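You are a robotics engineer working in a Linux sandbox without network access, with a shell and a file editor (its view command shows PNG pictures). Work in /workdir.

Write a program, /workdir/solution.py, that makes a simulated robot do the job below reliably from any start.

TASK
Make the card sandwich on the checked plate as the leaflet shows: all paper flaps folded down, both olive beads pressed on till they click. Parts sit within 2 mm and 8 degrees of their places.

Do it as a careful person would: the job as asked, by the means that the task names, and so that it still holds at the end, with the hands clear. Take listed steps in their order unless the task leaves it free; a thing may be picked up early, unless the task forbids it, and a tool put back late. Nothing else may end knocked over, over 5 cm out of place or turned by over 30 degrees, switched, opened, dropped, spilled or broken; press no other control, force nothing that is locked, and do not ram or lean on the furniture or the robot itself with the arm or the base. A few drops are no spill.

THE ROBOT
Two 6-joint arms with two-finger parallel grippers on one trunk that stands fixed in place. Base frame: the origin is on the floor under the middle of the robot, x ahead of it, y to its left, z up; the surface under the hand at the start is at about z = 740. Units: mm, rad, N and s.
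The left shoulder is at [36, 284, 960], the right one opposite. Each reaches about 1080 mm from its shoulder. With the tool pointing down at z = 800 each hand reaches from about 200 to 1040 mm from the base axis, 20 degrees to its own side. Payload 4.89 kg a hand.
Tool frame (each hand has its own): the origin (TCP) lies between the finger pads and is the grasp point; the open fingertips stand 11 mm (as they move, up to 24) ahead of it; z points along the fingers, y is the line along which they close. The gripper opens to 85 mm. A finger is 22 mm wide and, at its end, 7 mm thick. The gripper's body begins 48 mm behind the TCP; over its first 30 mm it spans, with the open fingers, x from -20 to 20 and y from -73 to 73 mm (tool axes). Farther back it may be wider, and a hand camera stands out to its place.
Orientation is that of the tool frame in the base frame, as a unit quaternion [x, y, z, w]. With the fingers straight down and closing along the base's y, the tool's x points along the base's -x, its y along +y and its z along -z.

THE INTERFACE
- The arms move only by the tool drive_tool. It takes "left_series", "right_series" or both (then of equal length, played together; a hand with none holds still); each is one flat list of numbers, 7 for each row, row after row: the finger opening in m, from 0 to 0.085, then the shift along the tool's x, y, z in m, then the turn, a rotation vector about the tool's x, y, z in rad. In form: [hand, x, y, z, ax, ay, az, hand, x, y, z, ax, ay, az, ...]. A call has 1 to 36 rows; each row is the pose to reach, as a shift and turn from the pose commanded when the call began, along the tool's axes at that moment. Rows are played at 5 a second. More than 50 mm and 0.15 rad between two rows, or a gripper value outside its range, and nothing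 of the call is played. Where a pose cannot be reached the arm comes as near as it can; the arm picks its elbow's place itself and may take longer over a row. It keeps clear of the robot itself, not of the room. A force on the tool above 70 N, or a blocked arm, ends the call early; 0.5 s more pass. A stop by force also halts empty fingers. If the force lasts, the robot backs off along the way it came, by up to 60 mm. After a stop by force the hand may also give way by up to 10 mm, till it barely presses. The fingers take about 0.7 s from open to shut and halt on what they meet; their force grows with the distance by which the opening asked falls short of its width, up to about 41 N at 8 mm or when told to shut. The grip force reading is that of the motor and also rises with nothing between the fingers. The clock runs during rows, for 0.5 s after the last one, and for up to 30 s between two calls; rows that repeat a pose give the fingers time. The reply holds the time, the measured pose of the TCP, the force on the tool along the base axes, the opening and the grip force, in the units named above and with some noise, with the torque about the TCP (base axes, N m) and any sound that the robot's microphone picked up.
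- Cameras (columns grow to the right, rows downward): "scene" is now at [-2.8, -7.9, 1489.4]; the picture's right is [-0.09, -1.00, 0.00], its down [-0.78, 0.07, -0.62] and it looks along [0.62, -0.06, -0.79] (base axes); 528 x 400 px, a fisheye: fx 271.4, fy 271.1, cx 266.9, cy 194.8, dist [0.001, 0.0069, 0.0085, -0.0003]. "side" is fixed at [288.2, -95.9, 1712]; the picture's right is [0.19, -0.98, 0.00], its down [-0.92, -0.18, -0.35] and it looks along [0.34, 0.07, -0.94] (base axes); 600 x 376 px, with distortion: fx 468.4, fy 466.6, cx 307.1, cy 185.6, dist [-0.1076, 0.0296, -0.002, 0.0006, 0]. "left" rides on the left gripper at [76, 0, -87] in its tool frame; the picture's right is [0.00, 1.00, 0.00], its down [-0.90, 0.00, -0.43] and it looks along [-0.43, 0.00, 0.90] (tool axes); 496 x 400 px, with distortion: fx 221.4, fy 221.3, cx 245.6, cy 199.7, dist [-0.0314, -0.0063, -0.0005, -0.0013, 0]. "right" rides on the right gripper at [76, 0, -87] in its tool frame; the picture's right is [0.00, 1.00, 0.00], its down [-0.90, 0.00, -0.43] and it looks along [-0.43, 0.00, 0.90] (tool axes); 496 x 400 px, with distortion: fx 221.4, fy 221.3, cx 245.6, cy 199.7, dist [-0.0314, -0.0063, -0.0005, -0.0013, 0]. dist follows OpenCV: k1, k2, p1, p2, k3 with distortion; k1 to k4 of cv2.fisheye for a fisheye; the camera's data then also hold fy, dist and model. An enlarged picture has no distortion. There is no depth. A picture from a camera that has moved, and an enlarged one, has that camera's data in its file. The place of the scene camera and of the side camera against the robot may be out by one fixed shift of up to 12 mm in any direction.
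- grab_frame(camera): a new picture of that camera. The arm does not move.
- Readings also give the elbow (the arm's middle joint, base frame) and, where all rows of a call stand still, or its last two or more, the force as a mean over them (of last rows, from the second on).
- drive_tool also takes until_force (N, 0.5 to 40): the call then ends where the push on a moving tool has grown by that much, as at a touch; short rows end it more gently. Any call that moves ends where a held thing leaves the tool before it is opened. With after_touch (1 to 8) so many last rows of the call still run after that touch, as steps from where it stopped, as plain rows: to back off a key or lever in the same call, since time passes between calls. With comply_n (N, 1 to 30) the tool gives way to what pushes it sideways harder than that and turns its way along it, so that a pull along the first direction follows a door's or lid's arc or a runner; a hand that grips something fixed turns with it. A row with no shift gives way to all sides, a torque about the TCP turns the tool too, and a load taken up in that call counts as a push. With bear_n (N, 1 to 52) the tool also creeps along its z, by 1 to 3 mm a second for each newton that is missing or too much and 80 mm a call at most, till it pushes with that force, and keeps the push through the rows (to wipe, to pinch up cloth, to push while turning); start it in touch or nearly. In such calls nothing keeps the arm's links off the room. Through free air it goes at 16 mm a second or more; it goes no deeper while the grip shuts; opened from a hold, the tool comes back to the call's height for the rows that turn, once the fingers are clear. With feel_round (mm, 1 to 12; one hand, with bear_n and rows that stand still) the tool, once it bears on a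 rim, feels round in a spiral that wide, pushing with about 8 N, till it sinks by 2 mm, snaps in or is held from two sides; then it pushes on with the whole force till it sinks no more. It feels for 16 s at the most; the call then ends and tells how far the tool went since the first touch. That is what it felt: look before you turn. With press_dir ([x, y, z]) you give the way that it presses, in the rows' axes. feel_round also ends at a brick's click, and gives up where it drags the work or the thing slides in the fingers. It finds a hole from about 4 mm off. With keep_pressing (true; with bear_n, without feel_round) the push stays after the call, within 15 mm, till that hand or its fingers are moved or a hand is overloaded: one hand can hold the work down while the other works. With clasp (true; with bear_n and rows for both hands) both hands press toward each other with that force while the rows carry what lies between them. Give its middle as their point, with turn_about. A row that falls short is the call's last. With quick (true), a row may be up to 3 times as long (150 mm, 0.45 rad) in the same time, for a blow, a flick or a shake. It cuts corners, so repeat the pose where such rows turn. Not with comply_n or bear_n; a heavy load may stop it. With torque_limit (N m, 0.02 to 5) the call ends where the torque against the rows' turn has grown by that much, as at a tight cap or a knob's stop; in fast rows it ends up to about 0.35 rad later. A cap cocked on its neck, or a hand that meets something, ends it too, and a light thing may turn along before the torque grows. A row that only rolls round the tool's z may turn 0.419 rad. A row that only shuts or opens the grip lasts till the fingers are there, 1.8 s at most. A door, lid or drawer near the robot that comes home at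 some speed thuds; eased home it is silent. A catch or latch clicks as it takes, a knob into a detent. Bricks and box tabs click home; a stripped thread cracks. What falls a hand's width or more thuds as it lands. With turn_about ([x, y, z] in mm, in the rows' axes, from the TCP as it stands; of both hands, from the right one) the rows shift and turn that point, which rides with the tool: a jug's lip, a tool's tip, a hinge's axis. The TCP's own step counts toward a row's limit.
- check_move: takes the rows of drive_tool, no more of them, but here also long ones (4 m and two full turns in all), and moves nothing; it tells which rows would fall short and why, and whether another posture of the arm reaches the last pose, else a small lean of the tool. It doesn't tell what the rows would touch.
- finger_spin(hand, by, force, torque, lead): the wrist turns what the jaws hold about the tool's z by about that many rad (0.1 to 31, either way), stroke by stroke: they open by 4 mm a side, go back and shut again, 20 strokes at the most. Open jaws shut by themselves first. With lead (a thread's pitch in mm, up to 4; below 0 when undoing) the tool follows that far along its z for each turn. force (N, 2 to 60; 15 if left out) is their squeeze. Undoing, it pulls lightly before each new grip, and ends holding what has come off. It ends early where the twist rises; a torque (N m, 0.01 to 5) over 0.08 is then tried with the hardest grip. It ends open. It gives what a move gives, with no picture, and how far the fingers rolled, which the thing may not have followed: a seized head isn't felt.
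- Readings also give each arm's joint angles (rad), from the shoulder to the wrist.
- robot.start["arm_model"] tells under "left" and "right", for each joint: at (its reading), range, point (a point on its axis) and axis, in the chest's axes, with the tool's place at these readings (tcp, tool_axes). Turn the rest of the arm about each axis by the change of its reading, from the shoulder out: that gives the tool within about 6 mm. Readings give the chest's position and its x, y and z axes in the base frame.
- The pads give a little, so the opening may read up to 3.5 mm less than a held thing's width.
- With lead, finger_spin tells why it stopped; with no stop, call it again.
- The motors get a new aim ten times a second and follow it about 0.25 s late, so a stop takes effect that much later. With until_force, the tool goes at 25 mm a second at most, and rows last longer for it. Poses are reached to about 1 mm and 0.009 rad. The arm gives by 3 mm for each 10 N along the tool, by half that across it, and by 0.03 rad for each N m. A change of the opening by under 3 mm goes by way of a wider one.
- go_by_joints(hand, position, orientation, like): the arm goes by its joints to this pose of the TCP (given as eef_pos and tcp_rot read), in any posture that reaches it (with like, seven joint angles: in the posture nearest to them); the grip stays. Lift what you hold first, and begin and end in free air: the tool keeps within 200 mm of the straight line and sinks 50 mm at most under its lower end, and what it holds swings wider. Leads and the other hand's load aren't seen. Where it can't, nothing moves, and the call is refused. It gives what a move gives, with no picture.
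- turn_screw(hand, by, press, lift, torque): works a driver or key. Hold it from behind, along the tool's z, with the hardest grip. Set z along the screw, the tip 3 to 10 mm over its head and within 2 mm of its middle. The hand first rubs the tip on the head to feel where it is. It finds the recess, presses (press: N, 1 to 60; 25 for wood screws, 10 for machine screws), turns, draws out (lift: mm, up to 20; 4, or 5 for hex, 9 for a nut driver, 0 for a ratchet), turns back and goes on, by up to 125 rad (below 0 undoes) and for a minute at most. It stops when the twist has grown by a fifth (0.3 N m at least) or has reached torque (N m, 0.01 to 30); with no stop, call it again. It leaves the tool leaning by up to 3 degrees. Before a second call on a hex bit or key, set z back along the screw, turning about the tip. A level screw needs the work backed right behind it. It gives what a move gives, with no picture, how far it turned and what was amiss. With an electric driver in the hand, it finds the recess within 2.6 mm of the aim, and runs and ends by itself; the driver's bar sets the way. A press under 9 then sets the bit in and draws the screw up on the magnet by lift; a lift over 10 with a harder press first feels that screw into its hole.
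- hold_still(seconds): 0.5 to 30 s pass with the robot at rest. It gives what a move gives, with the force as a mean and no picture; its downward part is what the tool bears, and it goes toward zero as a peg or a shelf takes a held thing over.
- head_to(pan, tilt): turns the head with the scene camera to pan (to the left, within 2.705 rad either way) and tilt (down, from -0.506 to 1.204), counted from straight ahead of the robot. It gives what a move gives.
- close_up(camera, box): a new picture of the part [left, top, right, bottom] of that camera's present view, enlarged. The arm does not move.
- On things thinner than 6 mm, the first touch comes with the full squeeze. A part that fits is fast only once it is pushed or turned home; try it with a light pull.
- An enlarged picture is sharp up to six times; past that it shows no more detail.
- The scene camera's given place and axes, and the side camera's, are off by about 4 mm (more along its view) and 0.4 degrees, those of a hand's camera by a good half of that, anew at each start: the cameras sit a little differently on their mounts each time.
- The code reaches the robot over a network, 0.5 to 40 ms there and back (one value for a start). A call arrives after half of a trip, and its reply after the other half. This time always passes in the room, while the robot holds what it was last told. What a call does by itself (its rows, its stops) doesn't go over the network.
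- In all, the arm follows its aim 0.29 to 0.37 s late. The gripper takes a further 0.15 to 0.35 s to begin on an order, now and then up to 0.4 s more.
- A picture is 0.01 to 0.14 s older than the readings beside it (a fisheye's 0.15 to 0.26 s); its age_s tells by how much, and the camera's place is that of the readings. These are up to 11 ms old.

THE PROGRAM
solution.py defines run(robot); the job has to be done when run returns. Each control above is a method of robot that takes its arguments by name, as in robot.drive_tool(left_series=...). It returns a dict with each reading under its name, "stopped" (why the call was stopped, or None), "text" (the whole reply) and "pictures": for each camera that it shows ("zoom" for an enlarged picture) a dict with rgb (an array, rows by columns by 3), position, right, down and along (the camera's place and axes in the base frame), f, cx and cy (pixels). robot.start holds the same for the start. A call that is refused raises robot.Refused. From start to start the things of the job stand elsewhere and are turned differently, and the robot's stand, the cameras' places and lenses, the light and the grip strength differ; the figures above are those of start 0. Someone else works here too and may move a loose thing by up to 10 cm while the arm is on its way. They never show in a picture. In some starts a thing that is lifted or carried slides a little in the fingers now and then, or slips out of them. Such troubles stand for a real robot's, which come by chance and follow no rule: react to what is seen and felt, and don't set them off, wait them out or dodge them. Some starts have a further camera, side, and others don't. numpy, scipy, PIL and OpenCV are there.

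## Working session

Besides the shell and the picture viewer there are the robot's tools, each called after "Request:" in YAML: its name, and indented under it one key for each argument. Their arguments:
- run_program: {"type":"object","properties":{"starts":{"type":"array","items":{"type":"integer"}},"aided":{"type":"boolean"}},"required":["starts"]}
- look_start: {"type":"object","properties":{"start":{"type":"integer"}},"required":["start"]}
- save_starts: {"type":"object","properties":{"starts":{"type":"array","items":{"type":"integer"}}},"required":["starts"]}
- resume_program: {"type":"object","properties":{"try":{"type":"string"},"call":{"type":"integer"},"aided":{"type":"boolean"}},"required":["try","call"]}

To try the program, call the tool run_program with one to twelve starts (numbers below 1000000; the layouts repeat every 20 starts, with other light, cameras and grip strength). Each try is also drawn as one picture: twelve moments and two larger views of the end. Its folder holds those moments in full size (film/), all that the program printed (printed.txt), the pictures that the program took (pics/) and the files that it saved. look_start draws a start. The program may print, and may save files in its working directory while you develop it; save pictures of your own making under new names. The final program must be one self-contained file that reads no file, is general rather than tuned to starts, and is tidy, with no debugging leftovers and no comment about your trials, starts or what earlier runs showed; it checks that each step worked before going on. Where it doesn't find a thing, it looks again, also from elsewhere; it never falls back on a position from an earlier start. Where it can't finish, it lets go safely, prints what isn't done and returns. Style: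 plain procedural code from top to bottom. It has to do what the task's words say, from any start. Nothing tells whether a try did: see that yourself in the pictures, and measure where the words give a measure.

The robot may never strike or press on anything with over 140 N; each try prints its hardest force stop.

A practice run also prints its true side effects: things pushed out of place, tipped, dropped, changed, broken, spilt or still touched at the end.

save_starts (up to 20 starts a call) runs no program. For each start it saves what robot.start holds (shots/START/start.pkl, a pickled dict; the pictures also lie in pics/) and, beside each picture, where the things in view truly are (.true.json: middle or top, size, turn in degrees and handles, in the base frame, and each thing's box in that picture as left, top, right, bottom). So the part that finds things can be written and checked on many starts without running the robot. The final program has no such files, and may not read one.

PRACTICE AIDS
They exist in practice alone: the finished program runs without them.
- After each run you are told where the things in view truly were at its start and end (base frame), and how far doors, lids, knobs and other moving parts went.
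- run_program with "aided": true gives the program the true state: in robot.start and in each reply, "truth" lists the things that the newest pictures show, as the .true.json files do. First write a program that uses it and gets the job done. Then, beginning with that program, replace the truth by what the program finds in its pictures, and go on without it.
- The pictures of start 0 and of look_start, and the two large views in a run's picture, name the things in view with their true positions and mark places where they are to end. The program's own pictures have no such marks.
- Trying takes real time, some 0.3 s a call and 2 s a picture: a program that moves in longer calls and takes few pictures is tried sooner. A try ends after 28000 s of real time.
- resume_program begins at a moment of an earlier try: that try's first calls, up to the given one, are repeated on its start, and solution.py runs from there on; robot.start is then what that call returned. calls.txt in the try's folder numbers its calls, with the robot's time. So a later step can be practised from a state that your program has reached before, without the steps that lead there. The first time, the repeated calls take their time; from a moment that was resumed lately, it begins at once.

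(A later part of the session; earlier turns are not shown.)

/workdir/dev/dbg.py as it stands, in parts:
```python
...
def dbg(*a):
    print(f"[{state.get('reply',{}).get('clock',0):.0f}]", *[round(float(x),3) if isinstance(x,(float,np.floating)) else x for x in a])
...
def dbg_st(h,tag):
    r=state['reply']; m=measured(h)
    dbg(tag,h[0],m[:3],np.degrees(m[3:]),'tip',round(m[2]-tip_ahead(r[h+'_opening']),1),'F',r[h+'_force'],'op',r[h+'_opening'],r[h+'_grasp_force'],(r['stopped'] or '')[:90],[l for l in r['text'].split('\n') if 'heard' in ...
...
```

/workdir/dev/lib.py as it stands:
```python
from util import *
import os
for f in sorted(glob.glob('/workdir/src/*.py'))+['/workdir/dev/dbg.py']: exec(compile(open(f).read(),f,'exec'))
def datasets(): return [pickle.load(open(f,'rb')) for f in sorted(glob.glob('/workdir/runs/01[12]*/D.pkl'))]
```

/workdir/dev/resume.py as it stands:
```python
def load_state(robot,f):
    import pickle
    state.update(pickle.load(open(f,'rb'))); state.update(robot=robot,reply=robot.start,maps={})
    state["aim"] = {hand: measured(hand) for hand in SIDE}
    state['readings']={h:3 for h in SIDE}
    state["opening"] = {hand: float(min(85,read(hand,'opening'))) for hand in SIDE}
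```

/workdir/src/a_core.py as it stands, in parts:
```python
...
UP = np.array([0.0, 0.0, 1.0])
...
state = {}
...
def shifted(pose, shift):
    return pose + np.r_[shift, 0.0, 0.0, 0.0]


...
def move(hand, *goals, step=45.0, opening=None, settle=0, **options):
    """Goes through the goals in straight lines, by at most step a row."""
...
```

```bash
cd /workdir; cat src/b_plate.py src/c_see.py
```

```text
# ---------------------------------------------------------------- the plate

def spot_checks(view, middle, half, grain, yaws):
    """Strength, middle and yaw of the best match with the plate's checks."""
    points = lattice(middle, LEVEL, half, grain)
    blue = tint(colours(view, points)) @ [-1, 1]
    blue -= ndimage.gaussian_filter(blue, CHECK / grain)
    disc = np.linalg.norm(lattice(0, LEVEL, 6 * CHECK, grain), axis=2) < 6 * CHECK
    matches = []
    for yaw in yaws:
        phase = (points @ turn(yaw))[..., :2] * np.pi / CHECK
        waves = signal.fftconvolve(blue[..., None] * np.exp(1j * phase), disc[..., None] / disc.sum(), "same", (0, 1))
        strength = abs(waves).min(2)
        best = np.unravel_index(strength.argmax(), strength.shape)
        offset = wrap(np.angle(waves[best]) - phase[best] - np.pi / 2, np.pi) * CHECK / np.pi
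        matches.append((strength[best], points[best] + turn(yaw)[:, :2] @ offset, yaw))
    return max(matches, key=lambda match: match[0])


def find_plate():
    """Rough place and yaw of the plate, from the head camera."""
    robot = state["robot"]
    for pan, tilt in [(0, 0.87), (0.45, 0.87), (-0.45, 0.87), (0, 0.65), (0, 1.1)]:
        robot.head_to(pan=pan, tilt=tilt)
        robot.hold_still(seconds=0.5)
        view = camera(robot.close_up(camera="scene", box=[164, 110, 364, 290])["pictures"]["zoom"])
        middle = on_level(view, view["centre"], TABLE + PLATE_HEIGHT)
        strength, middle, yaw = spot_checks(view, middle, 400, 2.5, np.radians(np.arange(-45, 45, 3)))
        dbg("plate", strength, middle, yaw)
        if strength > 0.05:
            return middle, yaw
    raise Unfinished("the checked plate was not found")


def check_edges(view, middle, yaw):
    """Pixels on the visible edges between checks, with each edge's place, normal and polarity on the plate."""
    lines = [(i, j) for i in range(-5, 6) for j in np.arange(-5.5, 6) if np.hypot(i, j) < 5.6]
    spots = np.array([[i, j, 0] for i, j in lines] + [[j, i, 0] for i, j in lines]) * CHECK
    normals = np.repeat(LEVEL[:2], len(lines), 0)
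    across = np.linspace(-3, 3, 61)
    cuts = spots[:, None] + normals[:, None] * across[:, None]
    rgb = np.array([colours(view, (cuts + normals[:, None, [1, 0, 2]] * along) @ turn(yaw).T + middle)
                    for along in np.linspace(-2.5, 2.5, 7)], float)
    slope = ndimage.gaussian_filter1d(rgb[..., 0].mean(0), 3, order=1, axis=1)
    weight = np.clip(abs(slope) - 0.4 * abs(slope).max(1, keepdims=True), 1e-9, None)
    offset = weight @ across / weight.sum(1)
    blue = tint(rgb.mean(0)) @ [-1, 1]
    free = (rgb[..., 2].min((0, 2)) > 0.6 * rgb[..., 2].max((0, 2))) & (abs(blue[:, 0] - blue[:, -1]) > 0.12)
    seen = project(view, (spots + normals * offset[:, None])[free] @ turn(yaw).T + middle)
    return seen, spots[free], normals[free], np.sign(slope.sum(1))[free]


def edge_errors(view, edges, middle, yaw):
    """How far each seen edge lies from where a plate at this pose has it."""
    seen, spots, normals, _ = edges
    return (((on_level(view, seen, middle[2]) - middle) @ turn(yaw) - spots) * normals).sum(1)


def white_point(view, middle):
    """The colour cast, from the white checks."""
    rgb = colours(view, lattice(middle, LEVEL, 38, 1.0)).reshape(-1, 3) + 1
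    blue = rgb[:, 2] / rgb[:, 0]
    white = rgb[(blue < np.quantile(blue, 0.2)) & (rgb[:, 1] > np.median(rgb[:, 1]))]
    white = white[white.max(1) <= max(250, np.quantile(white.max(1), 0.2))]
    return np.median(white / white[:, 1:2], 0)


def calibrate(hand, middle, yaw, distance):
    """Fits the hand camera's mounting error and the plate's pose to five views of the checks."""
    records = []
    for swing, pitch, farther in [(0, -0.2, 100), (1.4, 0, 10), (0.7, -0.35, 0), (-0.9, 0, 10), (0, 0.3, 0)]:
        move(hand, viewpoint(middle, distance + farther, -SIDE[hand] * swing, pitch), opening=85, settle=2)
        picture = snap(hand, middle, 68 if records else 90)
        _, middle, yaw = spot_checks(camera(picture), middle, 100, 1.0, yaw + np.radians(np.arange(-2, 3)))
        records.append((picture, check_edges(camera(picture), middle, yaw)))

    def misfit(x):
        errors = [edge_errors(camera(shot, x[:7]), edges, x[7:10], x[10]) - edges[3] * x[11] for shot, edges in records]
        return np.concatenate([*errors, [x[6] * 20]])

    fit = least_squares(misfit, np.r_[np.zeros(7), middle, yaw, 0], loss="soft_l1", f_scale=0.1, x_scale="jac")
    view, middle = camera(picture, fit.x[:7]), fit.x[7:10]
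    pins = np.array([PIN, -PIN])[:, None] + UP * np.linspace(5, 40, 15)[:, None]
    yaws = [fit.x[10], wrap(fit.x[10] + np.pi / 2, np.pi)]
    yaw = min(yaws, key=lambda angle: colours(view, middle + pins @ turn(angle).T)[..., 2].mean())
    state["fix"][hand], state["white"][hand], state["plate"] = fit.x[:7], white_point(view, middle), (middle, yaw)
    dbg("calib", hand, fit.x.round(4), yaw, np.median(abs(fit.fun)).round(3), len(fit.fun), state["white"][hand])
    return len(fit.fun) > 300 and np.median(abs(fit.fun)) < 0.25


def refine_plate(view, middle, yaw, leeway):
    """Updates the plate's pose, if the view shows it within leeway of this one."""
    edges = check_edges(view, middle, yaw)
    if len(edges[0]) < 15:
        dbg("track few", len(edges[0]))
        return False
    fit = least_squares(lambda x: edge_errors(view, edges, middle + [x[0], x[1], 0], yaw + x[2] / 50),
                        np.zeros(3), loss="soft_l1", f_scale=0.1)
    dbg("track", leeway, middle + [*fit.x[:2], 0] - state["plate"][0], np.degrees(yaw + fit.x[2] / 50), len(fit.fun), (abs(fit.fun) < 0.4).sum())
    if abs(fit.x).max() > leeway or (abs(fit.fun) < 0.4).sum() < max(15, 0.55 * len(fit.fun)):
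        return False
    state["plate"] = middle + [*fit.x[:2], 0], yaw + fit.x[2] / 50
    return True


def plate_in_place(hand):
    """Whether the loose plate is still where it was, judged from where the hand is now."""
    return refine_plate(look(hand, state["plate"][0], 70), *state["plate"], 1.5)


def follow_plate(hand):
    """Finds the plate again from straight above, and returns that view."""
    middle, yaw = state["plate"]
    for height, half in [(100, 70), (200, 170), (100, 70), (300, 250), (130, 75)]:
        travel(hand, make_pose(middle + [70, 0, height]), step=35, settle=2)
        view = look(hand, middle, half)
        strength, spot, angle = spot_checks(view, middle, half + 20, 2.0, yaw + np.radians(np.arange(-44, 45, 2)))
        near = np.linalg.norm(spot - middle) < 12
        dbg("follow", strength, spot - middle, angle)
        if strength > 0.03:
            middle = spot
            if near and half < 100 and refine_plate(view, spot, angle, 2.5):
                return view
    raise Unfinished("the plate was lost from sight")


# ---------------------------------------------------------------- searching the table

def stitch(views, middle, half, grain):
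    """Blends views, favouring the darker exposures, into one that seems taken from far above."""
    points = lattice(middle, LEVEL, half, grain)
    total, weights = 0.0, 1e-9
    for view in views:
        pixels, rgb = project(view, points), colours(view, points)
        inside = np.clip(np.minimum(pixels, view["rgb"].shape[1::-1] - pixels).min(2, keepdims=True), 0, 40)
        weight = inside * (300 / (rgb.sum(2, keepdims=True) + 30)) ** 6
        total, weights = total + rgb * weight, weights + weight
    return {"rgb": (total / weights).astype(np.float32), "middle": middle, "place": middle + UP * 1e5,
            "axes": np.array([[0.0, 1, 0], [1, 0, 0], [0, 0, -1]]), "f": 1e5 / grain,
            "centre": (np.array(points.shape[1::-1]) - 1) / 2}


def survey(standpoint):
    """Maps the table round the plate, each hand taking its own side."""
    centre = state["centre"]
    for hand, side in SIDE.items():
        travel(use(hand), make_pose(centre + np.multiply(standpoint, [1, side, 1])), opening=85, settle=2)
        views = [look(hand, centre + [x, y * side, 0], 100) for x in (-170, -10, 150) for y in (40, 220, 420)]
        state["maps"][hand] = stitch(views, centre + [0, 240 * side, 0], MAP_HALF, 0.5)
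        dbg_save("map", state["maps"][hand])


def likely_places(spot, name):
    """Yields where to look for a thing: first by the maps at hand, then by new ones from other standpoints."""
    for standpoint in [None, (-30, 190, 350), (-10, 130, 330), (-90, 270, 330)]:
        if standpoint:
            survey(standpoint)
            state["visited"] = []
        places = [point for _, point in best_apart([place for view in state["maps"].values() for place in spot(view, name)])
                  if not any(name == sought and np.linalg.norm(point - seen) < 20 for sought, seen in state["visited"])]
        for point in places[:4 if standpoint else 1]:
            state["visited"].append((name, point))
            yield point


def search(spot, measure, name, expected=()):
    """Looks closely at the expected and then the likely places. Returns the nearer hand and what it measured."""
    for point in itertools.chain(expected, likely_places(spot, name)):
        hand = use("left" if point[1] > state["centre"][1] else "right")
        found = measure(hand, point, name)
        if found:
            return hand, *found
    raise Unfinished(f"the {name} was not found")


def best_apart(places):
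    """Sorts (cost, point, ...) entries by cost and drops those close to a better one."""
    kept = []
    for place in sorted(places, key=lambda entry: entry[0]):
        if all(np.linalg.norm(place[1] - other[1]) > 20 for other in kept):
            kept.append(place)
    return kept


def clutter(view, points):
    """How much the view's colours change across a grid of points."""
    light = np.log(cv2.GaussianBlur(colours(view, points), (0, 0), 1.0) + 25)
    return np.linalg.norm(np.concatenate(np.gradient(light, axis=(0, 1)), 2), axis=2)


def clear_grip(view, middle, axis, opening, tried):
    """The yaw, and the offset along the fingers' width, at which both fingers come down on plain ground."""
    local = lattice(0, LEVEL, 32, 0.5)
    points, radius = local + middle - UP * 5, np.linalg.norm(local, axis=2)
    colour = tint(cv2.GaussianBlur(colours(view, points), (0, 0), 2.0))
    strange = np.linalg.norm(colour - np.median(colour[abs(radius - 13) < 1], 0), axis=2)
    obstacle = (np.clip(strange - 0.05, 0, 0.1) + np.clip(clutter(view, points) - 0.03, 0, 0.1)) * (radius > 12)

    def cost(grip):
        yaw, offset = grip
        x, y, _ = np.moveaxis(local @ turn(yaw), 2, 0)
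        fingers = (abs(x - offset) < 13) & (abs(y) > 7) & (abs(y) < opening / 2 + 9)
        awkward = 0.002 * abs(yaw) if axis[2] > 0.9 else 0.01 * abs(wrap(yaw - heading(axis), np.pi)) ** 0.5
        repeats = sum(abs(wrap(yaw - old_yaw, np.pi)) < 0.3 and offset == old for old_yaw, old in tried)
        return obstacle[fingers].mean() + awkward + 0.0004 * abs(offset) + 0.02 * repeats

    yaws = wrap(np.arange(12) * np.pi / 12 + heading(axis), np.pi)
    dbg("grips", [(round(np.degrees(g[0])), g[1], round(float(cost(g)), 4)) for g in sorted(itertools.product(yaws, (0, -5, 5)), key=cost)[:4]])
    return min(itertools.product(yaws, (0, -5, 5)), key=cost)


# ---------------------------------------------------------------- seeing cards

def ring_scores(flat, grain):
    """How well the edges round each point of a flattened picture form a punched hole, up to 1."""
    light = np.log(cv2.GaussianBlur(flat, (0, 0), 1.0) + 25)
    gx, gy = np.gradient(light, grain, axis=(0, 1))
    xx, yy, xy = (gx * gx).sum(2), (gy * gy).sum(2), (gx * gy).sum(2)
    total = xx + yy + 0.002 / grain ** 2
    offsets = lattice(0, LEVEL, HOLE_RADIUS + 4 * grain, grain)
    ring = np.exp(-0.5 * ((np.linalg.norm(offsets, axis=2) - HOLE_RADIUS) / grain) ** 2)
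    ring, angle = ring / ring.sum(), 2 * np.arctan2(offsets[..., 1], offsets[..., 0])
    return (cv2.filter2D((xx - yy) / total, -1, ring * np.cos(angle))
            + cv2.filter2D(2 * xy / total, -1, ring * np.sin(angle)))


def find_holes(view, middle, axes, half, grain=0.2):
    """Pairs of holes a pin span apart in the given plane, as (score, two points), best first."""
    points = lattice(middle, axes, half, grain)
    score = ring_scores(colours(view, points), grain)
    peaks = (score == ndimage.maximum_filter(score, int(4 / grain))) & (score > 0.3)
    holes, score = points[peaks], score[peaks]
    misfit = abs(np.linalg.norm(holes[:, None] - holes, axis=2) - PIN_SPAN)
    pairs = [(score[i] + score[j] - 0.05 * misfit[i, j], holes[[i, j]]) for i, j in np.argwhere(np.triu(misfit < 4))]
    return sorted(pairs, key=lambda pair: -pair[0])


def card_yaw(holes):
    plate_yaw = state["plate"][1]
    return plate_yaw + wrap(heading(holes[0] - holes[1]) - heading(PIN) - plate_yaw, np.pi)


def unlikeness(view, middle, axes):
    """For each card's name, how little the colours at this pose look like that card."""
    local = lattice(0, LEVEL, 36, 0.5)
    rgb = colours(view, middle + local @ axes.T)
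    radius = np.linalg.norm(local, axis=2)
    face = (abs(radius - 20.5) < 1.5) | (abs(radius - 11.25) < 0.75)
    beyond = (abs(local[..., :2]) - [30, 28.5]).max(2)
    rim = (abs(beyond - 2.5) < 1.5) & (abs(local[..., :2]).min(2) < 16)
    seen = np.r_[tint(rgb[radius < 8]).mean(0), tint(rgb[face]).mean(0)]
    crust = np.log((np.median(rgb[rim, 0]) + 5) / (np.median(rgb[face, 0]) + 5))
    state["dbg"] = (seen, round(crust, 2))
    return {name: np.linalg.norm(seen - card["tint"]) / (0.5 + np.linalg.norm(card["tint"]))
            + 0.2 * abs(crust - card.get("crust", crust)) for name, card in CARDS.items()}


def likest(view, middle, axes):
    """The entry of CARDS that the view shows at this pose; empty if it shows none."""
    costs = unlikeness(view, middle, axes)
    dbg("   shows", state["dbg"], [(n, round(float(costs[n]), 2)) for n in sorted(costs, key=costs.get)[:2]])
    name = min(costs, key=costs.get)
    return CARDS[name] if costs[name] < 0.4 else {}


def spot_card(view, name):
    """Places on a map that may hold this card, as (cost, point)."""
    pairs = find_holes(view, view["middle"], LEVEL, MAP_HALF, 0.5)
    return [(unlikeness(view, middle, turn(card_yaw(holes)))[name] + 0.2 * cost, middle)
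            for cost, middle, holes in best_apart([(-score, holes.mean(0), holes) for score, holes in pairs])]


def fit_card(views, point):
    """The two holes of the card near the point, in space, or None."""
    fits = []
    first, second = (find_holes(view, point, LEVEL, 40)[:4] for view in views)
    for (score, holes), (other_score, others) in ((a, b) for a in first for b in second):
        if (holes[0] - holes[1]) @ (others[0] - others[1]) < 0:
            others = others[::-1]
        spots, misses = zip(*(triangulate(views, pair) for pair in zip(holes, others)))
        misfit = sum(misses) + abs(np.linalg.norm(spots[0] - spots[1]) - PIN_SPAN)
        if misfit < 1.5 and TABLE - 5 < spots[0][2] < TABLE + 100:
            fits.append((score + other_score - misfit, np.array(spots)))
    return max(fits, key=lambda fit: fit[0])[1] if fits else None


def measure_card(hand, point, name):
    """Middle and yaw of the named card's face, if it lies near the point."""
    views = look_twice(hand, point, 50)
    holes = fit_card(views, point)
    dbg("card", name, point, None if holes is None else holes.ravel()); dbg_save("card", (name, point, *views))
    if holes is None:
        return None
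    middle, yaw = holes.mean(0), card_yaw(holes)
    return (middle, yaw) if any(likest(view, middle, turn(yaw)) is CARDS[name] for view in views) else None


# ---------------------------------------------------------------- seeing beads

def olive_blobs(view, height):
    """The olive blobs about as large as a bead, each with its pixels per mm and the pixels of its red end."""
    rgb = cv2.GaussianBlur(view["rgb"], (0, 0), 1.2)
    red, blue = np.moveaxis(tint(rgb), 2, 0)
    olive = (blue < -0.3) & (red < 0.03) & (rgb[..., 1] < 170)
    labels, _ = ndimage.label(ndimage.binary_opening(ndimage.binary_fill_holes(olive), iterations=2))
    reds, blobs = np.argwhere((red > 0.45) & (blue > -0.5))[:, ::-1], []
    for label, box in enumerate(ndimage.find_objects(labels), 1):
        pixels = np.argwhere(labels[box] == label)[:, ::-1] + [box[1].start, box[0].start]
        middle = pixels.mean(0)
        scale = view["f"] / np.linalg.norm(on_level(view, middle, height) - view["place"])
        if 80 < len(pixels) / scale ** 2 < 700:
            cap = reds[np.linalg.norm(reds - middle, axis=1) < 12 * scale]
            outline = cv2.convexHull(np.r_[pixels, cap].astype(np.float32))[:, 0]
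            blobs.append({"middle": middle, "outline": outline, "scale": scale, "cap": cap})
    return blobs


def blob_at(view, point):
    blobs = olive_blobs(view, point[2])
    return min(blobs, key=lambda blob: np.linalg.norm(blob["middle"] - project(view, point)), default=None)


def bead_misfit(view, blob, middle, axis):
    """By how many mm a bead at this pose differs from the blob, in outline and in its red end."""
    angles = np.linspace(0, 2 * np.pi, 24, endpoint=False)
    circle = np.stack([np.cos(angles), np.sin(angles)], 1)
    across = circle @ Rotation.from_rotvec(lean_to(axis)).as_matrix()[:, :2].T
    surface = middle + BEAD[:, :1, None] * across + BEAD[:, 1:, None] * axis
    outline = (project(view, surface) @ circle.T).max((0, 1)) - (blob["outline"] @ circle.T).max(0)
    if len(blob["cap"]) > 0.5 * blob["scale"] ** 2:
        cap = 0.3 * np.linalg.norm(project(view, middle + CAP_HEIGHT * axis) - blob["cap"].mean(0)) / blob["scale"]
    else:
        cap = 10 * max(0.0, axis @ unit(view["place"] - middle) - 0.1)
    return np.r_[(outline - 0.7 * outline.mean()) / blob["scale"], cap]


def fit_bead(views, point):
    """Middle and axis (toward the red end) of the bead near the point, or None."""
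    blobs = [blob_at(view, point) for view in views]
    if None in blobs:
        return None
    sights = list(zip(views, blobs))
    middle, miss = triangulate(views, [on_level(view, blob["middle"], point[2]) for view, blob in sights])
    dbg("blob", point, middle, miss, [round(len(b["cap"]) / b["scale"] ** 2) for b in blobs])
    if miss > 2 or not TABLE < middle[2] < TABLE + 105:
        return None
    if all(len(blob["cap"]) > 15 * blob["scale"] ** 2 for blob in blobs):
        cap, miss = triangulate(views, [on_level(view, blob["cap"].mean(0), point[2]) for view, blob in sights])
        dbg("cap", cap - CAP_HEIGHT * UP, cap - middle, miss)
        if miss < 1 and cap[2] > middle[2] + 3 and unit(cap - middle)[2] > 0.8:
            return cap - CAP_HEIGHT * UP, UP

    def misfit(x):
        return np.concatenate([bead_misfit(view, blob, x[:3], unit(x[3:])) for view, blob in sights] + [[x[3:] @ x[3:] - 1]])

    fit = min((least_squares(misfit, np.r_[middle, axis], loss="soft_l1", f_scale=0.5, max_nfev=30)
               for axis in (*LEVEL[:2], *-LEVEL[:2])), key=lambda result: result.cost)
    dbg("bead", fit.x, abs(fit.fun).mean(), np.median(fit.fun))
    return (fit.x[:3], unit(fit.x[3:])) if abs(fit.fun).mean() < 0.6 else None


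def spot_beads(view, _):
    """Places on a map that may hold a bead. The stack and the leaflet's printed olives, far back, come last."""
    plate = state["plate"][0]
    places = [on_level(view, blob["middle"], plate[2]) for blob in olive_blobs(view, plate[2])]
    return [(place[0] - plate[0] if np.linalg.norm(place - plate) > PLATE_RADIUS else 215, place) for place in places]


def measure_bead(hand, point, _):
    """Middle and axis of a loose bead near the point, or None."""
    views = look_twice(hand, point, 40)
    bead = fit_bead(views, point)
    dbg_save("bead", (point, *views))
    if bead and any(np.linalg.norm(bead[0] - seat_of(side)) < 8 for side in state["beads on"]):
        return None
    return bead
```

```bash
cd /workdir; ls dev; cat dev/dbg.py dev/build.sh dev/resume.py dev/quiet.py dev/t4.py; ls runs/020_start36; grep -n "=====" runs/020_start36/log.txt
```

```text
build.sh
cal0.py
dbg.py
ed.py
h1.py
lib.py
lib0.py
m.png
m2.png
mont.py
old_core.py
p1.py
p2.py
p3.py
p4.py
p5.py
p6.py
p7.py
quiet.py
resume.py
side0.png
side18.png
side9.png
sum.py
sv.py
t1.py
t2.py
t3.py
t4.py
t5.py
t6.py
tab.py
tab2.py
util.py
v1.py
v2.py


np.set_printoptions(precision=2, suppress=True, linewidth=200)
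def dbg(*a):
    print(f"[{state.get('reply',{}).get('clock',0):.0f}]", *[round(float(x),3) if isinstance(x,(float,np.floating)) else x for x in a])
def dbg_call(h, options):
    r=state['reply']; heard=[l for l in r['text'].split('\n') if 'heard' in l]
    if r['stopped'] or heard or options: dbg_st(h,'  call '+str(options))
def dbg_st(h,tag):
    r=state['reply']; m=measured(h)
    dbg(tag,h[0],m[:3],np.degrees(m[3:]),'tip',round(m[2]-tip_ahead(r[h+'_opening']),1),'F',r[h+'_force'],'op',r[h+'_opening'],r[h+'_grasp_force'],(r['stopped'] or '')[:90],[l for l in r['text'].split('\n') if 'heard' in l])
SAVED=[]
def dbg_save(tag,x):
    SAVED.append((tag,x))
def dbg_truth(h,name):
    if 'truth' not in state['robot'].start: return
    r=state['robot'].grab_frame(camera=h); m=measured(h)
    dbg('     truth',[(np.array(t['centre']),t.get('yaw'),t.get('tilt')) for t in r['truth'] if name in t['name'] and 'flap' not in t['name'] and np.linalg.norm(t['centre']-m[:3])<60],'tcp',m[:3])
class Counted:
    def __init__(s,r): s._r=r; s.n=0; s.start=r.start; s.Refused=r.Refused
    def __getattr__(s,k):
        f=getattr(s._r,k)
        def g(**kw): s.n+=1; return f(**kw)
        return g
def dbg_checkpoint(tag):
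    import pickle
    dbg('CHECKPOINT',tag,state['robot'].n)
    pickle.dump({k:v for k,v in state.items() if k not in('robot','maps')},open(f'state_{tag}.pkl','wb'))
cd /workdir; cat src/*.py dev/dbg.py "$@" dev/quiet.py > solution.py; python -m pyflakes solution.py 2>/dev/null; python -c "import ast;ast.parse(open('solution.py').read())"

def load_state(robot,f):
    import pickle
    state.update(pickle.load(open(f,'rb'))); state.update(robot=robot,reply=robot.start,maps={})
    state["aim"] = {hand: measured(hand) for hand in SIDE}
    state['readings']={h:3 for h in SIDE}
    state["opening"] = {hand: float(min(85,read(hand,'opening'))) for hand in SIDE}

_run=run
def run(robot):
    import sys,traceback,pickle
    out=sys.stdout; sys.stdout=open('log.txt','w')
    try: _run(Counted(robot))
    except Exception: traceback.print_exc(file=sys.stdout); pass
    finally:
        sys.stdout.close(); sys.stdout=out
        def small(x):
            if isinstance(x,dict) and 'rgb' in x: return dict(x,rgb=x['rgb'].astype('f2'))
            return tuple(small(y) for y in x) if isinstance(x,tuple) else x
        pickle.dump([small(s) for s in SAVED],open('saved.pkl','wb'))
        print(''.join(l for l in open('log.txt') if not l.startswith('['))[-300:])
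def run(robot):
    load_state(robot,'/workdir/runs/018_start29/state_beads.pkl')
    for side in SIDE: put_bead(side)
    for h in SIDE: park(h)
calls.txt
film
film.png
log.txt
pics
printed.txt
saved.pkl
solution.py
state_bacon.pkl
state_cheese.pkl
state_dark.pkl
state_ham.pkl
state_lettuce.pkl
state_onion.pkl
state_pale.pkl
4:[43] ===== pale bread
25:[114] ===== lettuce
40:[147] ===== ham
55:[180] ===== cheese
70:[212] ===== onion
85:[239] ===== dark bread
106:[292] ===== bacon
```

```bash
cd /workdir; sed -n 85,260p runs/020_start36/log.txt | cut -c1-250
```

```text
[239] ===== dark bread
[239] CHECKPOINT dark 165
[243] card dark bread [ 656.75 -184.3   764.9 ] [ 646.19 -174.13  769.27  668.12 -196.13  769.61]
[243]    shows (array([ 0.09, -0.  ,  0.09, -0.  ], dtype=float32), np.float32(-0.69)) [('dark bread', 0.04), ('pale bread', 0.14)]
[247] again [(1.91, array([0. , 0.4, 0. ]))]
[250]   call {'until_force': 4} r [ 658.5 -184.1  772.1] [ 0.   -0.16 90.  ] tip 761.1 F [0.0, -0.6, -0.1] op 85.5 0.0  []
[254] grip r [ 658.5 -185.3  779.2] [ 0.   -0.16 90.  ] tip 760.7 F [0.9, 0.0, 0.1] op 60.8 17.5  []
[257] held [0.2 0.6 0. ] [ 0. -0.] 31.113
[257] track 1.5 [-0.02  0.23  0.  ] 0.013 47 47
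[260]   call {'until_force': 4} r [715.  -35.9 825.6] [ 0.   -0.16 90.  ] tip 807.1 F [1.2, 0.1, -0.2] op 60.8 18.0  []
[263]   call {'until_force': 10} r [715.4 -36.6 802.3] [ 0.   -0.16 90.  ] tip 783.8 F [-0.6, 1.1, 0.1] op 60.8 18.2  []
[269] follow 0.063 [0.11 0.72 0.  ] 0.0
[269] track 2.5 [ 0.11 -0.7   0.  ] 0.071 65 65
[269] flaps [np.False_, np.False_, np.False_, np.False_] True
[269]    shows (array([ 0.09, -0.  ,  0.09, -0.  ], dtype=float32), np.float32(-0.73)) [('dark bread', 0.05), ('pale bread', 0.15)]
[271] track 1.5 [0.06 0.05 0.  ] 0.078 50 49
[277] fold r [716.  -36.  813.8] [-0.    0.11  0.23] tip 791.0 F [-2.6, -1.2, 12.0] op 37.2 1.5  []
[281] track 1.5 [-0.25  0.29  0.  ] 0.04 64 64
[289] fold r [716.6 -35.8 813.3] [ 0.16 -0.   89.84] tip 790.9 F [-1.6, -1.6, 10.2] op 40.8 1.1  []
[292] follow 0.084 [-1.99 -2.34  0.  ] 0.001
[292] track 2.5 [-0.06 -0.59  0.  ] 0.058 83 78
[292] ===== bacon
[292] CHECKPOINT bacon 197
[302] card bacon [745.75  89.45 764.9 ] [733.45 100.   765.63 756.77  79.59 765.99]
[302]    shows (array([ 0.5 , -0.21,  0.51, -0.22], dtype=float32), np.float32(0.18)) [('bacon', 0.04), ('ham', 0.35)]
[304] again [(1.53, array([0.1, 0.2, 0. ]))]
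[306]   call {'until_force': 4} l [743.8  90.1 773.8] [-0.23 -0.01  3.9 ] tip 762.6 F [-0.4, 0.1, 0.5] op 84.5 0.1  []
[310] grip l [744.8  90.2 778.9] [-0.23 -0.01  3.9 ] tip 761.8 F [-0.4, -1.4, 0.8] op 66.2 33.2  []
[315] follow 0.087 [-1.68 -1.57  0.  ] 0.001
[315] track 2.5 [0.1  0.14 0.  ] -0.042 66 66
[315] flaps False True
[315]    shows (array([ 0.08,  0.  ,  0.21, -0.18], dtype=float32), np.float32(-0.11)) [('pale bread', 0.32), ('ham', 0.36)]
[319] card bacon [744.   68.7 764.9] None
[338] card bacon [746.25  71.7  764.9 ] [733.55  78.76 767.84 755.78  58.37 761.88]
[338]    shows (array([ 0.51, -0.22,  0.52, -0.22], dtype=float32), np.float32(0.18)) [('bacon', 0.03), ('ham', 0.37)]
[340] again [(0.91, array([-0.7,  0.3,  0. ]))]
[343]   call {'until_force': 4} l [745.4  69.5 777.9] [-0.12  0.11  2.29] tip 766.1 F [0.1, 0.9, 1.4] op 82.7 0.0 stopped in row 12 (left hand): the force on the tool changed by as much as was asked; the  []
[346] grip l [745.   68.5 783.7] [ 0.   -0.    2.29] tip 764.2 F [0.7, 0.8, 2.7] op 56.9 1.4  []
[354] again []
[360] card bacon [740.5   50.95 764.9 ] [734.11  74.52 766.01 756.52  53.58 759.24]
[360]    shows (array([ 0.5 , -0.2 ,  0.5 , -0.21], dtype=float32), np.float32(0.18)) [('bacon', 0.05), ('ham', 0.34)]
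[362] again [(0.96, array([-0.3,  0.3,  0. ]))]
[365]   call {'until_force': 4} l [744.8  64.1 777.8] [-0.46  0.11  1.95] tip 765.8 F [0.0, 0.6, 1.5] op 82.1 0.5 stopped in row 12 (left hand): the force on the tool changed by as much as was asked; the  []
[371] again [(0.64, array([-0.5, -0.1,  0. ]))]
[374]   call {'until_force': 4} l [745.8  64.5 774.7] [  0.08  -0.08 -88.06] tip 756.5 F [-0.3, -0.2, -0.2] op 62.1 0.0  []
[377] grip l [745.7  63.6 777.7] [  0.08  -0.08 -88.06] tip 756.1 F [0.4, 0.1, 0.4] op 46.2 36.4  []
[386]   call {'until_force': 3} l [745.4  63.7 778.3] [  0.24  -0.08 -88.06] tip 756.7 F [0.2, -0.5, 0.8] op 46.2 35.9 stopped in row 15 (left hand): the force on the tool changed by as much as was asked; the  []
[393] follow 0.071 [  0.78 -13.9    0.  ] -0.14
[394] follow 0.08 [0.29 0.78 0.  ] -0.14
[396] follow 0.092 [-0.44 -0.21  0.  ] -0.14
[396] track 2.5 [  2.67 -12.12   0.  ] -8.033 53 53
[396] flaps False True
[396]    shows (array([ 0.08,  0.  ,  0.21, -0.18], dtype=float32), np.float32(-0.08)) [('pale bread', 0.33), ('ham', 0.36)]
[406] card bacon [ 745.75 -158.8   764.9 ] [ 733.65 -150.71  769.51  755.76 -172.6   769.47]
[406]    shows (array([ 0.19, -0.32,  0.21, -0.34], dtype=float32), np.float32(-0.22)) [('seeded bread', 0.03), ('bacon', 0.36)]
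[406]    shows (array([ 0.17, -0.32,  0.2 , -0.33], dtype=float32), np.float32(-0.42)) [('seeded bread', 0.05), ('bacon', 0.38)]
[428] card bacon [747.25  66.7  764.9 ] [735.14  74.02 766.39 757.3   53.29 761.07]
[428]    shows (array([ 0.51, -0.22,  0.52, -0.23], dtype=float32), np.float32(0.16)) [('bacon', 0.03), ('ham', 0.37)]
[430] again [(0.99, array([-0.6,  0.3,  0. ]))]
[433]   call {'until_force': 4} l [746.6  63.5 775.3] [0.23 0.   1.72] tip 763.4 F [-0.5, -0.5, 1.6] op 82.3 0.4 stopped in row 12 (left hand): the force on the tool changed by as much as was asked; the  []
[437] grip l [747.1  64.2 783.4] [0.57 0.01 1.72] tip 763.9 F [-0.5, 3.1, 6.6] op 56.8 3.1  []
[445] again [(0.63, array([-0.1, -2.5,  0. ]))]
[451] card bacon [741.75  45.7  764.9 ] [735.19  70.54 765.27 757.88  50.07 759.53]
[451]    shows (array([ 0.5 , -0.21,  0.51, -0.21], dtype=float32), np.float32(0.17)) [('bacon', 0.05), ('ham', 0.35)]
[453] again [(0.88, array([-0.3,  0.2,  0. ]))]
[456]   call {'until_force': 4} l [746.7  60.3 776.6] [-0.11 -0.    2.86] tip 764.7 F [-0.7, 0.1, 0.0] op 82.3 0.0 stopped in row 12 (left hand): the force on the tool changed by as much as was asked; the  []
[462] again [(0.67, array([-0.4,  0. ,  0. ]))]
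[465]   call {'until_force': 4} l [746.4  60.4 774.8] [ -0.24  -0.09 -86.76] tip 756.7 F [-0.5, 0.5, -0.1] op 62.4 0.0  []
[468] grip l [747.7  61.4 778.3] [ -0.16  -0.17 -87.08] tip 756.7 F [0.3, 0.3, 0.0] op 45.9 35.3  []
[472] held [-0.23 -3.55 -2.06] [2.25 9.83] 27.926
[472] track 1.5 [ 0.04 -0.05  0.  ] -8.522 45 43
[474]   call {'until_force': 4} l [719.4 -42.1 837. ] [  -9.6     1.9  -100.92] tip 815.4 F [-0.5, 0.0, 0.4] op 45.9 35.0 stopped in row 7 (left hand): the force on the tool changed by as much as was asked; the c []
[477] held [-0.22 -2.72 -2.15] [ 1.8  10.73] 27.645
[477] track 1.5 [0.03 0.11 0.  ] -8.505 46 44
[480]   call {'until_force': 4} l [719.  -42.4 836.4] [ -10.6     1.74 -100.02] tip 814.8 F [0.0, -0.4, 0.8] op 45.9 34.8 stopped in row 7 (left hand): the force on the tool changed by as much as was asked; the c []
[482] held [-0.38 -2.32 -2.16] [ 1.81 10.72] 27.645
[482] track 1.5 [ 0.07 -0.21  0.  ] -8.515 49 47
[485]   call {'until_force': 4} l [718.8 -43.  836.3] [ -10.71    2.28 -100.43] tip 814.7 F [0.1, 0.4, 0.5] op 45.9 35.2 stopped in row 7 (left hand): the force on the tool changed by as much as was asked; the c []
[487] held [-0.23 -2.16 -2.19] [ 1.27 11.22] 27.487
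[487] track 1.5 [-0.08  0.23  0.  ] -8.493 46 44
[490]   call {'until_force': 4} l [719.4 -43.8 836.1] [-11.2    1.5  -99.46] tip 814.5 F [0.1, 0.2, 0.5] op 45.9 35.1 stopped in row 6 (left hand): the force on the tool changed by as much as was asked; the c []
[492] held [-0.02 -1.99 -2.19] [ 1.28 11.2 ] 27.487
[492] track 1.5 [ 0.01 -0.11  0.  ] -8.531 49 47
[495]   call {'until_force': 4} l [719.2 -43.3 836.4] [ -10.66    2.   -100.11] tip 814.8 F [-0.3, 0.1, 0.6] op 45.9 34.3 stopped in row 7 (left hand): the force on the tool changed by as much as was asked; the c []
[501]   call {'until_force': 3} l [746.7  61.3 778.7] [ -0.32  -0.17 -86.76] tip 757.1 F [-0.1, -0.4, 0.4] op 45.9 35.2 stopped in row 16 (left hand): the force on the tool changed by as much as was asked; the  []
[508] follow 0.073 [ -3.54 -11.44   0.  ] -0.149
[508] track 2.5 [-1.39 -9.88  0.  ] -8.551 54 50
[508] flaps False True
[508]    shows (array([ 0.08,  0.01,  0.2 , -0.17], dtype=float32), np.float32(-0.09)) [('pale bread', 0.31), ('ham', 0.36)]
[517] card bacon [ 745.25 -161.05  764.9 ] [ 732.77 -156.39  769.56  754.86 -178.27  769.55]
[517]    shows (array([ 0.18, -0.32,  0.21, -0.33], dtype=float32), np.float32(-0.2)) [('seeded bread', 0.04), ('bacon', 0.37)]
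[517]    shows (array([ 0.17, -0.32,  0.2 , -0.33], dtype=float32), np.float32(-0.4)) [('seeded bread', 0.05), ('bacon', 0.38)]
[538] card bacon [748.25  62.7  764.9 ] None
[542] card bacon [743.    41.95 764.9 ] [735.53  69.8  767.15 758.63  50.08 760.7 ]
[542]    shows (array([ 0.5 , -0.21,  0.51, -0.21], dtype=float32), np.float32(0.17)) [('bacon', 0.04), ('ham', 0.35)]
[544] again [(0.98, array([-0.5,  0.3,  0. ]))]
[547]   call {'until_force': 4} l [746.8  60.3 771.2] [0.11 0.   4.36] tip 759.3 F [-0.2, -0.6, 0.1] op 82.4 0.1  []
[550] grip l [746.9  61.9 777.6] [ 0.12 -0.22  4.24] tip 758.2 F [-0.2, 2.5, 4.6] op 57.3 4.6  []
[558] again [(0.55, array([ 0.5, -6.2,  0. ]))]
[564] card bacon [744.75  86.7  764.9 ] None
[582] card bacon [749.75  56.2  764.9 ] [737.03  63.57 767.36 759.24  43.29 762.01]
[582]    shows (array([ 0.51, -0.22,  0.51, -0.22], dtype=float32), np.float32(0.16)) [('bacon', 0.04), ('ham', 0.36)]
[584] again []
[588] card bacon [744.25  35.95 764.9 ] None
[606] card bacon [749.75  56.2  764.9 ] None
[610] card bacon [744.25  35.95 764.9 ] None
[618] card bacon [ 745.75 -176.3   764.9 ] [ 733.9  -166.13  769.29  755.89 -188.03  769.33]
[618]    shows (array([ 0.18, -0.32,  0.21, -0.34], dtype=float32), np.float32(-0.22)) [('seeded bread', 0.03), ('bacon', 0.37)]
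[618]    shows (array([ 0.17, -0.32,  0.2 , -0.33], dtype=float32), np.float32(-0.44)) [('seeded bread', 0.05), ('bacon', 0.38)]
[625] card bacon [746.25  84.2  764.9 ] None
[644] card bacon [749.5  56.2 764.9] [737.01  63.34 768.1  759.18  43.29 762.69]
[644]    shows (array([ 0.51, -0.22,  0.52, -0.22], dtype=float32), np.float32(0.12)) [('bacon', 0.03), ('ham', 0.37)]
[646] again []
Stopped: the bacon could not be put on the pins. Not done: bacon, tomato, egg, seeded bread, left bead, right bead.
```

View /workdir/runs/020_start36/film.png

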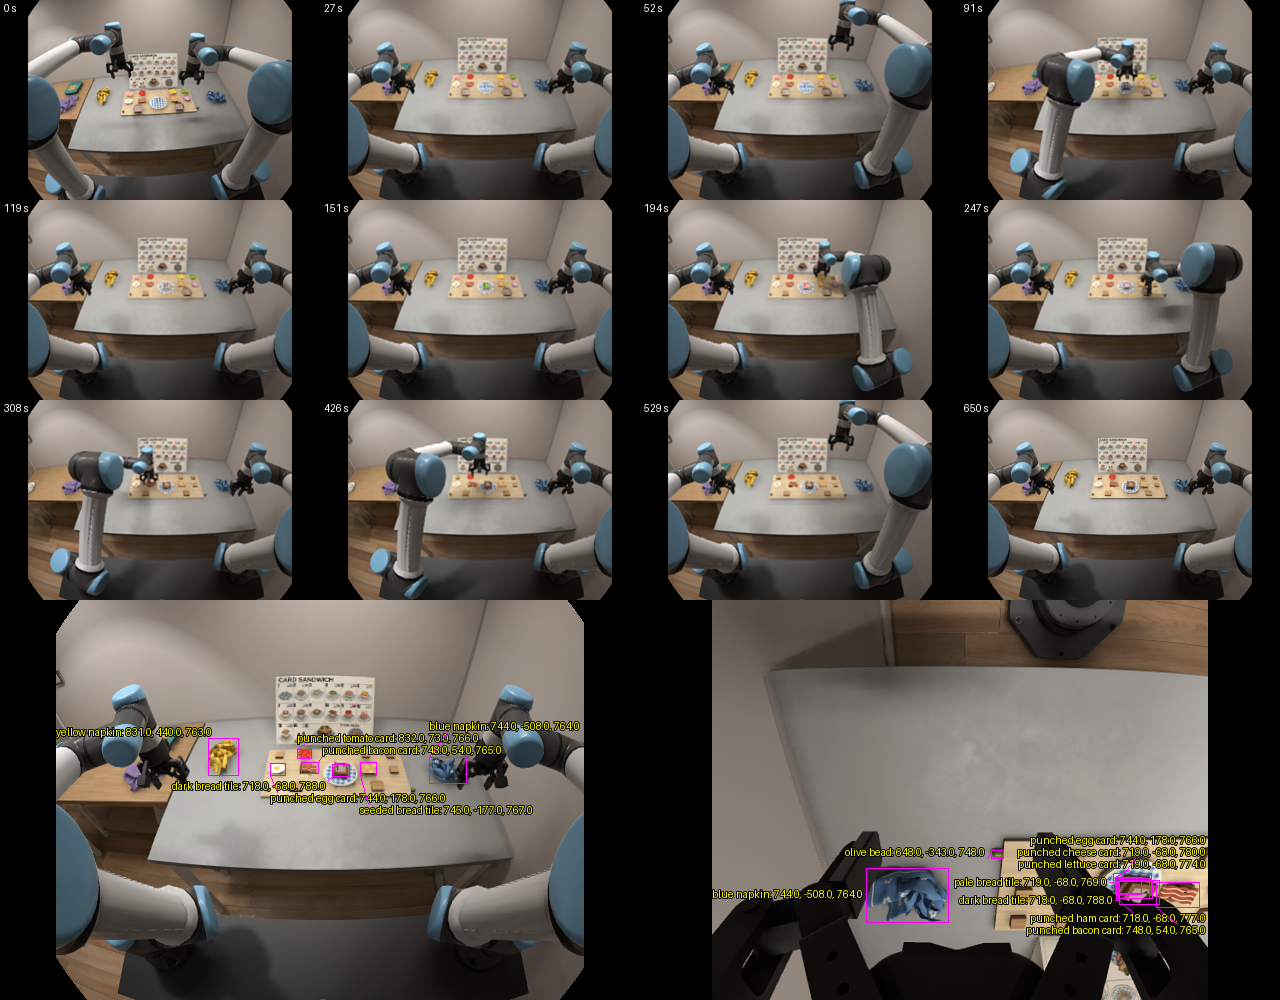

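```bash
cd /workdir; sed -n 196,225p runs/020_start36/calls.txt | cut -c1-330; cat runs/020_start36/printed.txt; ls runs/020_start36/pics | head -150 | tail -70 | tr '\n' ' '; cat dev/sv.py
```

```text
196 292.4 s drive_tool
197 292.4 s close_up
198 296.8 s drive_tool
199 300.0 s drive_tool
200 300.0 s close_up
201 301.6 s drive_tool
202 301.6 s close_up
203 303.5 s drive_tool
204 303.5 s close_up
205 306.5 s drive_tool
206 308.1 s drive_tool
207 309.7 s drive_tool
208 310.9 s drive_tool
209 312.5 s drive_tool
210 313.5 s drive_tool
211 315.4 s drive_tool
212 315.4 s close_up
213 317.6 s drive_tool
214 317.6 s close_up
215 319.2 s drive_tool
216 319.2 s close_up
217 321.5 s drive_tool
218 321.5 s close_up
219 321.5 s close_up
220 321.5 s close_up
221 321.5 s close_up
222 321.6 s close_up
223 321.6 s close_up
224 321.6 s close_up
225 321.6 s close_up
Stopped: the bacon could not be put on the pins. Not done: bacon, tomato, egg, seeded bread, left bead, right bead.

083_zoom.json 083_zoom.png 086_zoom.json 086_zoom.png 093_zoom.json 093_zoom.png 099_zoom.json 099_zoom.png 103_zoom.json 103_zoom.png 105_zoom.json 105_zoom.png 108_zoom.json 108_zoom.png 115_zoom.json 115_zoom.png 116_zoom.json 116_zoom.png 124_zoom.json 124_zoom.png 128_zoom.json 128_zoom.png 130_zoom.json 130_zoom.png 132_zoom.json 132_zoom.png 139_zoom.json 139_zoom.png 140_zoom.json 140_zoom.png 148_zoom.json 148_zoom.png 152_zoom.json 152_zoom.png 154_zoom.json 154_zoom.png 156_zoom.json 156_zoom.png 163_zoom.json 163_zoom.png 164_zoom.json 164_zoom.png 172_zoom.json 172_zoom.png 174_zoom.json 174_zoom.png 176_zoom.json 176_zoom.png 179_zoom.json 179_zoom.png 185_zoom.json 185_zoom.png 186_zoom.json 186_zoom.png 194_zoom.json 194_zoom.png 196_zoom.json 196_zoom.png 198_zoom.json 198_zoom.png 201_zoom.json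 201_zoom.png 207_zoom.json 207_zoom.png 208_zoom.json 208_zoom.png 216_zoom.json 216_zoom.png 218_zoom.json 218_zoom.png from lib import *
S=pickle.load(open(glob.glob(f'/workdir/runs/{sys.argv[1]}*/saved.pkl')[0],'rb')); tag=sys.argv[2]
vs=[v for t,x in S if t==tag for v in (x if isinstance(x,tuple) else (x,)) if isinstance(v,dict)]
print(len(vs)); vs=eval('vs['+sys.argv[3]+']')
grid([v['rgb'].astype('f4').clip(0,255)[::-1,::-1] for v in vs],int(sys.argv[4]),scale=float(sys.argv[5]))
```

```bash
cd /workdir; cat > dev/t7.py <<'E'
def run(robot):
    load_state(robot,'/workdir/runs/020_start36/state_bacon.pkl')
    dbg(robot.start['text'])
    r=robot.grab_frame(camera='left'); dbg([t for t in r['truth'] if 'bacon' in t['name']])
    robot.close_up(camera='left',box=[120,120,370,320])
    r=robot.hold_still(seconds=1); dbg(r['text'])
    r=robot.grab_frame(camera='left'); dbg([t for t in r['truth'] if 'bacon' in t['name']])
E
sh dev/build.sh dev/resume.py dev/t7.py
```

```text
(no output)
```

Request:
resume_program:
  try: "020_start36"
  call: 208
  aided: true

```text
start 36: the program ran to its end; ended at 312 s after 4 calls; force stops 0; side effects: none; picture: runs/021_start36/film.png
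truly, at the start (base frame, mm): pale bread tile middle [657.0, 115.0, 767.0], turned -90.0 degrees; punched lettuce card middle [833.0, -265.0, 766.0], turned -86.0 degrees; punched ham card middle [833.0, 195.0, 766.0], turned -96.0 degrees; punched cheese card middle [833.0, -160.0, 766.0], turned -82.0 degrees; punched onion card middle [745.0, -265.0, 766.0], turned -93.0 degrees; dark bread tile middle [657.0, -185.0, 767.0], turned -90.0 degrees; punched bacon card middle [745.0, 90.0, 766.0], turned -86.0 degrees; punched tomato card middle [833.0, 90.0, 766.0], turned -96.0 degrees; punched egg card middle [745.0, 195.0, 766.0], turned -82.0 degrees; seeded bread tile middle [745.0, -160.0, 767.0], turned -90.0 degrees; olive bead middle [643.0, 227.0, 762.0], turned -179.0 degrees; olive bead middle [649.0, -334.0, 748.0], turned -163.0 degrees; dark bread tile near flap middle [624.0, -185.0, 775.0], turned to 60.0 degrees (shut 180.0, open 0.0); dark bread tile right flap middle [657.0, -216.0, 775.0], turned to 67.0 degrees (shut 180.0, open 0.0); dark bread tile left flap middle [657.0, -155.0, 775.0], turned to 70.0 degrees (shut 180.0, open 0.0); dark bread tile far flap middle [689.0, -185.0, 775.0], turned to 64.0 degrees (shut 180.0, open 0.0)
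truly, at the end (base frame, mm): pale bread tile middle [716.0, -36.0, 769.0], turned -90.0 degrees; punched lettuce card middle [716.0, -36.0, 774.0], turned -90.0 degrees; punched ham card middle [715.0, -36.0, 777.0], turned -90.0 degrees; punched cheese card middle [716.0, -36.0, 780.0], turned -90.0 degrees; punched onion card middle [715.0, -36.0, 783.0], turned -90.0 degrees; dark bread tile middle [715.0, -36.0, 788.0], turned -90.0 degrees; punched bacon card middle [745.0, 69.0, 764.0], turned -88.0 degrees; punched tomato card middle [833.0, 90.0, 766.0], turned -96.0 degrees; punched egg card middle [745.0, 195.0, 766.0], turned -82.0 degrees; seeded bread tile middle [745.0, -160.0, 767.0], turned -90.0 degrees; olive bead middle [643.0, 227.0, 762.0], turned -179.0 degrees; olive bead middle [649.0, -334.0, 748.0], turned -163.0 degrees; dark bread tile left flap middle [715.0, -13.0, 791.0], turned to 180.0 degrees (shut 180.0, open 0.0); pale bread tile left flap middle [716.0, -13.0, 772.0], turned to 180.0 degrees (shut 180.0, open 0.0); dark bread tile far flap middle [740.0, -36.0, 791.0], turned to 180.0 degrees (shut 180.0, open 0.0); pale bread tile far flap middle [741.0, -36.0, 772.0], turned to 180.0 degrees (shut 180.0, open 0.0)
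truly, parts that move: dark bread tile near flap turns from 180 (shut) to 0 (open) degrees: 60 at the start, 60 to 180 on the way, 180 at the end; dark bread tile right flap turns from 180 (shut) to 0 (open) degrees: 67 at the start, 66.9 to 180 on the way, 180 at the end; dark bread tile left flap turns from 180 (shut) to 0 (open) degrees: 70 at the start, 69.8 to 180 on the way, 180 at the end; dark bread tile far flap turns from 180 (shut) to 0 (open) degrees: 64 at the start, 64 to 180 on the way, 180 at the end; pale bread tile right flap turns from 180 (shut) to 0 (open) degrees: 67 at the start, 67 to 180 on the way, 180 at the end; pale bread tile near flap turns from 180 (shut) to 0 (open) degrees: 60 at the start, 60 to 180 on the way, 180 at the end; pale bread tile far flap turns from 180 (shut) to 0 (open) degrees: 64 at the start, 64 to 180 on the way, 180 at the end; pale bread tile left flap turns from 180 (shut) to 0 (open) degrees: 70 at the start, 69.9 to 180 on the way, 180 at the end
.04, 0.0, -0.02]
right_opening: 40.5
right_grasp_force: 0.0
right_joint angles: [-0.349, -0.246, 0.0, 2.162, 1.915, 1.569, -0.354]
right_elbow: [-33.1, -380.8, 1370.8]
chest position: [-0.0, -0.1, 959.9]
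chest axes: [[1.0, 0.0, 0.0], [0.0, 1.0, 0.0], [0.0, 0.0, 1.0]]
head pan, tilt: [-0.002, 0.869]
```

```bash
cd /workdir; cut -c1-400 runs/021_start36/log.txt | grep -v "^right\|chest\|head"; ls runs/021_start36/pics runs/021_start36/film
```

```text
[311] clock: 310.9
left_eef_pos: [743.4, 88.2, 846.1]
left_tcp_rot: [-0.034, 0.999, -0.002, 0.0]
left_force: [-0.4, -0.2, 0.3]
left_ft_torque: [0.01, 0.02, -0.01]
left_opening: 57.0
left_grasp_force: 0.2
left_joint angles: [0.274, 0.773, 0.0, 1.262, 2.039, 1.567, 0.342]
left_elbow: [347.8, 330.6, 1263.9]
left joints allow a turn about the tool's z of: [3.316, -2.618]
[311] [{'name': 'punched bacon card', 'centre': [745.0, 70.0, 765.0], 'size': [66.0, 46.0, 3.0], 'yaw': -88.0, 'tilt': 10, 'foot_top_z': [758.0, 772.0]}]
[311] clock: 312.5
left_eef_pos: [743.4, 88.2, 845.8]
left_tcp_rot: [-0.034, 0.999, -0.002, 0.0]
left_force: [0.3, -0.3, 0.1]
left_mean force: [-0.04, 0.18, -0.07]
left_ft_torque: [-0.01, 0.02, 0.02]
left_opening: 57.0
left_grasp_force: 0.0
left_joint angles: [0.274, 0.775, 0.0, 1.262, 2.039, 1.567, 0.342]
left_elbow: [347.8, 330.6, 1263.9]
[311] [{'name': 'punched bacon card', 'centre': [745.0, 69.0, 764.0], 'size': [66.0, 46.0, 3.0], 'yaw': -88.0, 'tilt': 19, 'foot_top_z': [752.0, 777.0]}]
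runs/021_start36/film:
00_0s.png
01_20s.png
02_40s.png
03_66s.png
04_85s.png
05_102s.png
06_125s.png
07_151s.png
08_184s.png
09_232s.png
10_276s.png
11_312s.png

runs/021_start36/pics:
244_left.json
244_left.png
245_zoom.json
245_zoom.png
247_left.json
247_left.png
```

```bash
cd /workdir; cat > dev/t7.py <<'E'
def run(robot):
    load_state(robot,'/workdir/runs/020_start36/state_bacon.pkl')
    state['opening']['left']=56
    for k in range(14):
        r=robot.grab_frame(camera='left'); dbg([(t['centre'],t['yaw'],t.get('tilt')) for t in r['truth'] if 'bacon' in t['name']])
        dbg_st('left','lift')
        if k in (0,5): robot.close_up(camera='left',box=[120,120,370,320])
        move('left',shifted(state['aim']['left'],UP*6))
E
sh dev/build.sh dev/resume.py dev/t7.py
```

```text
(no output)
```

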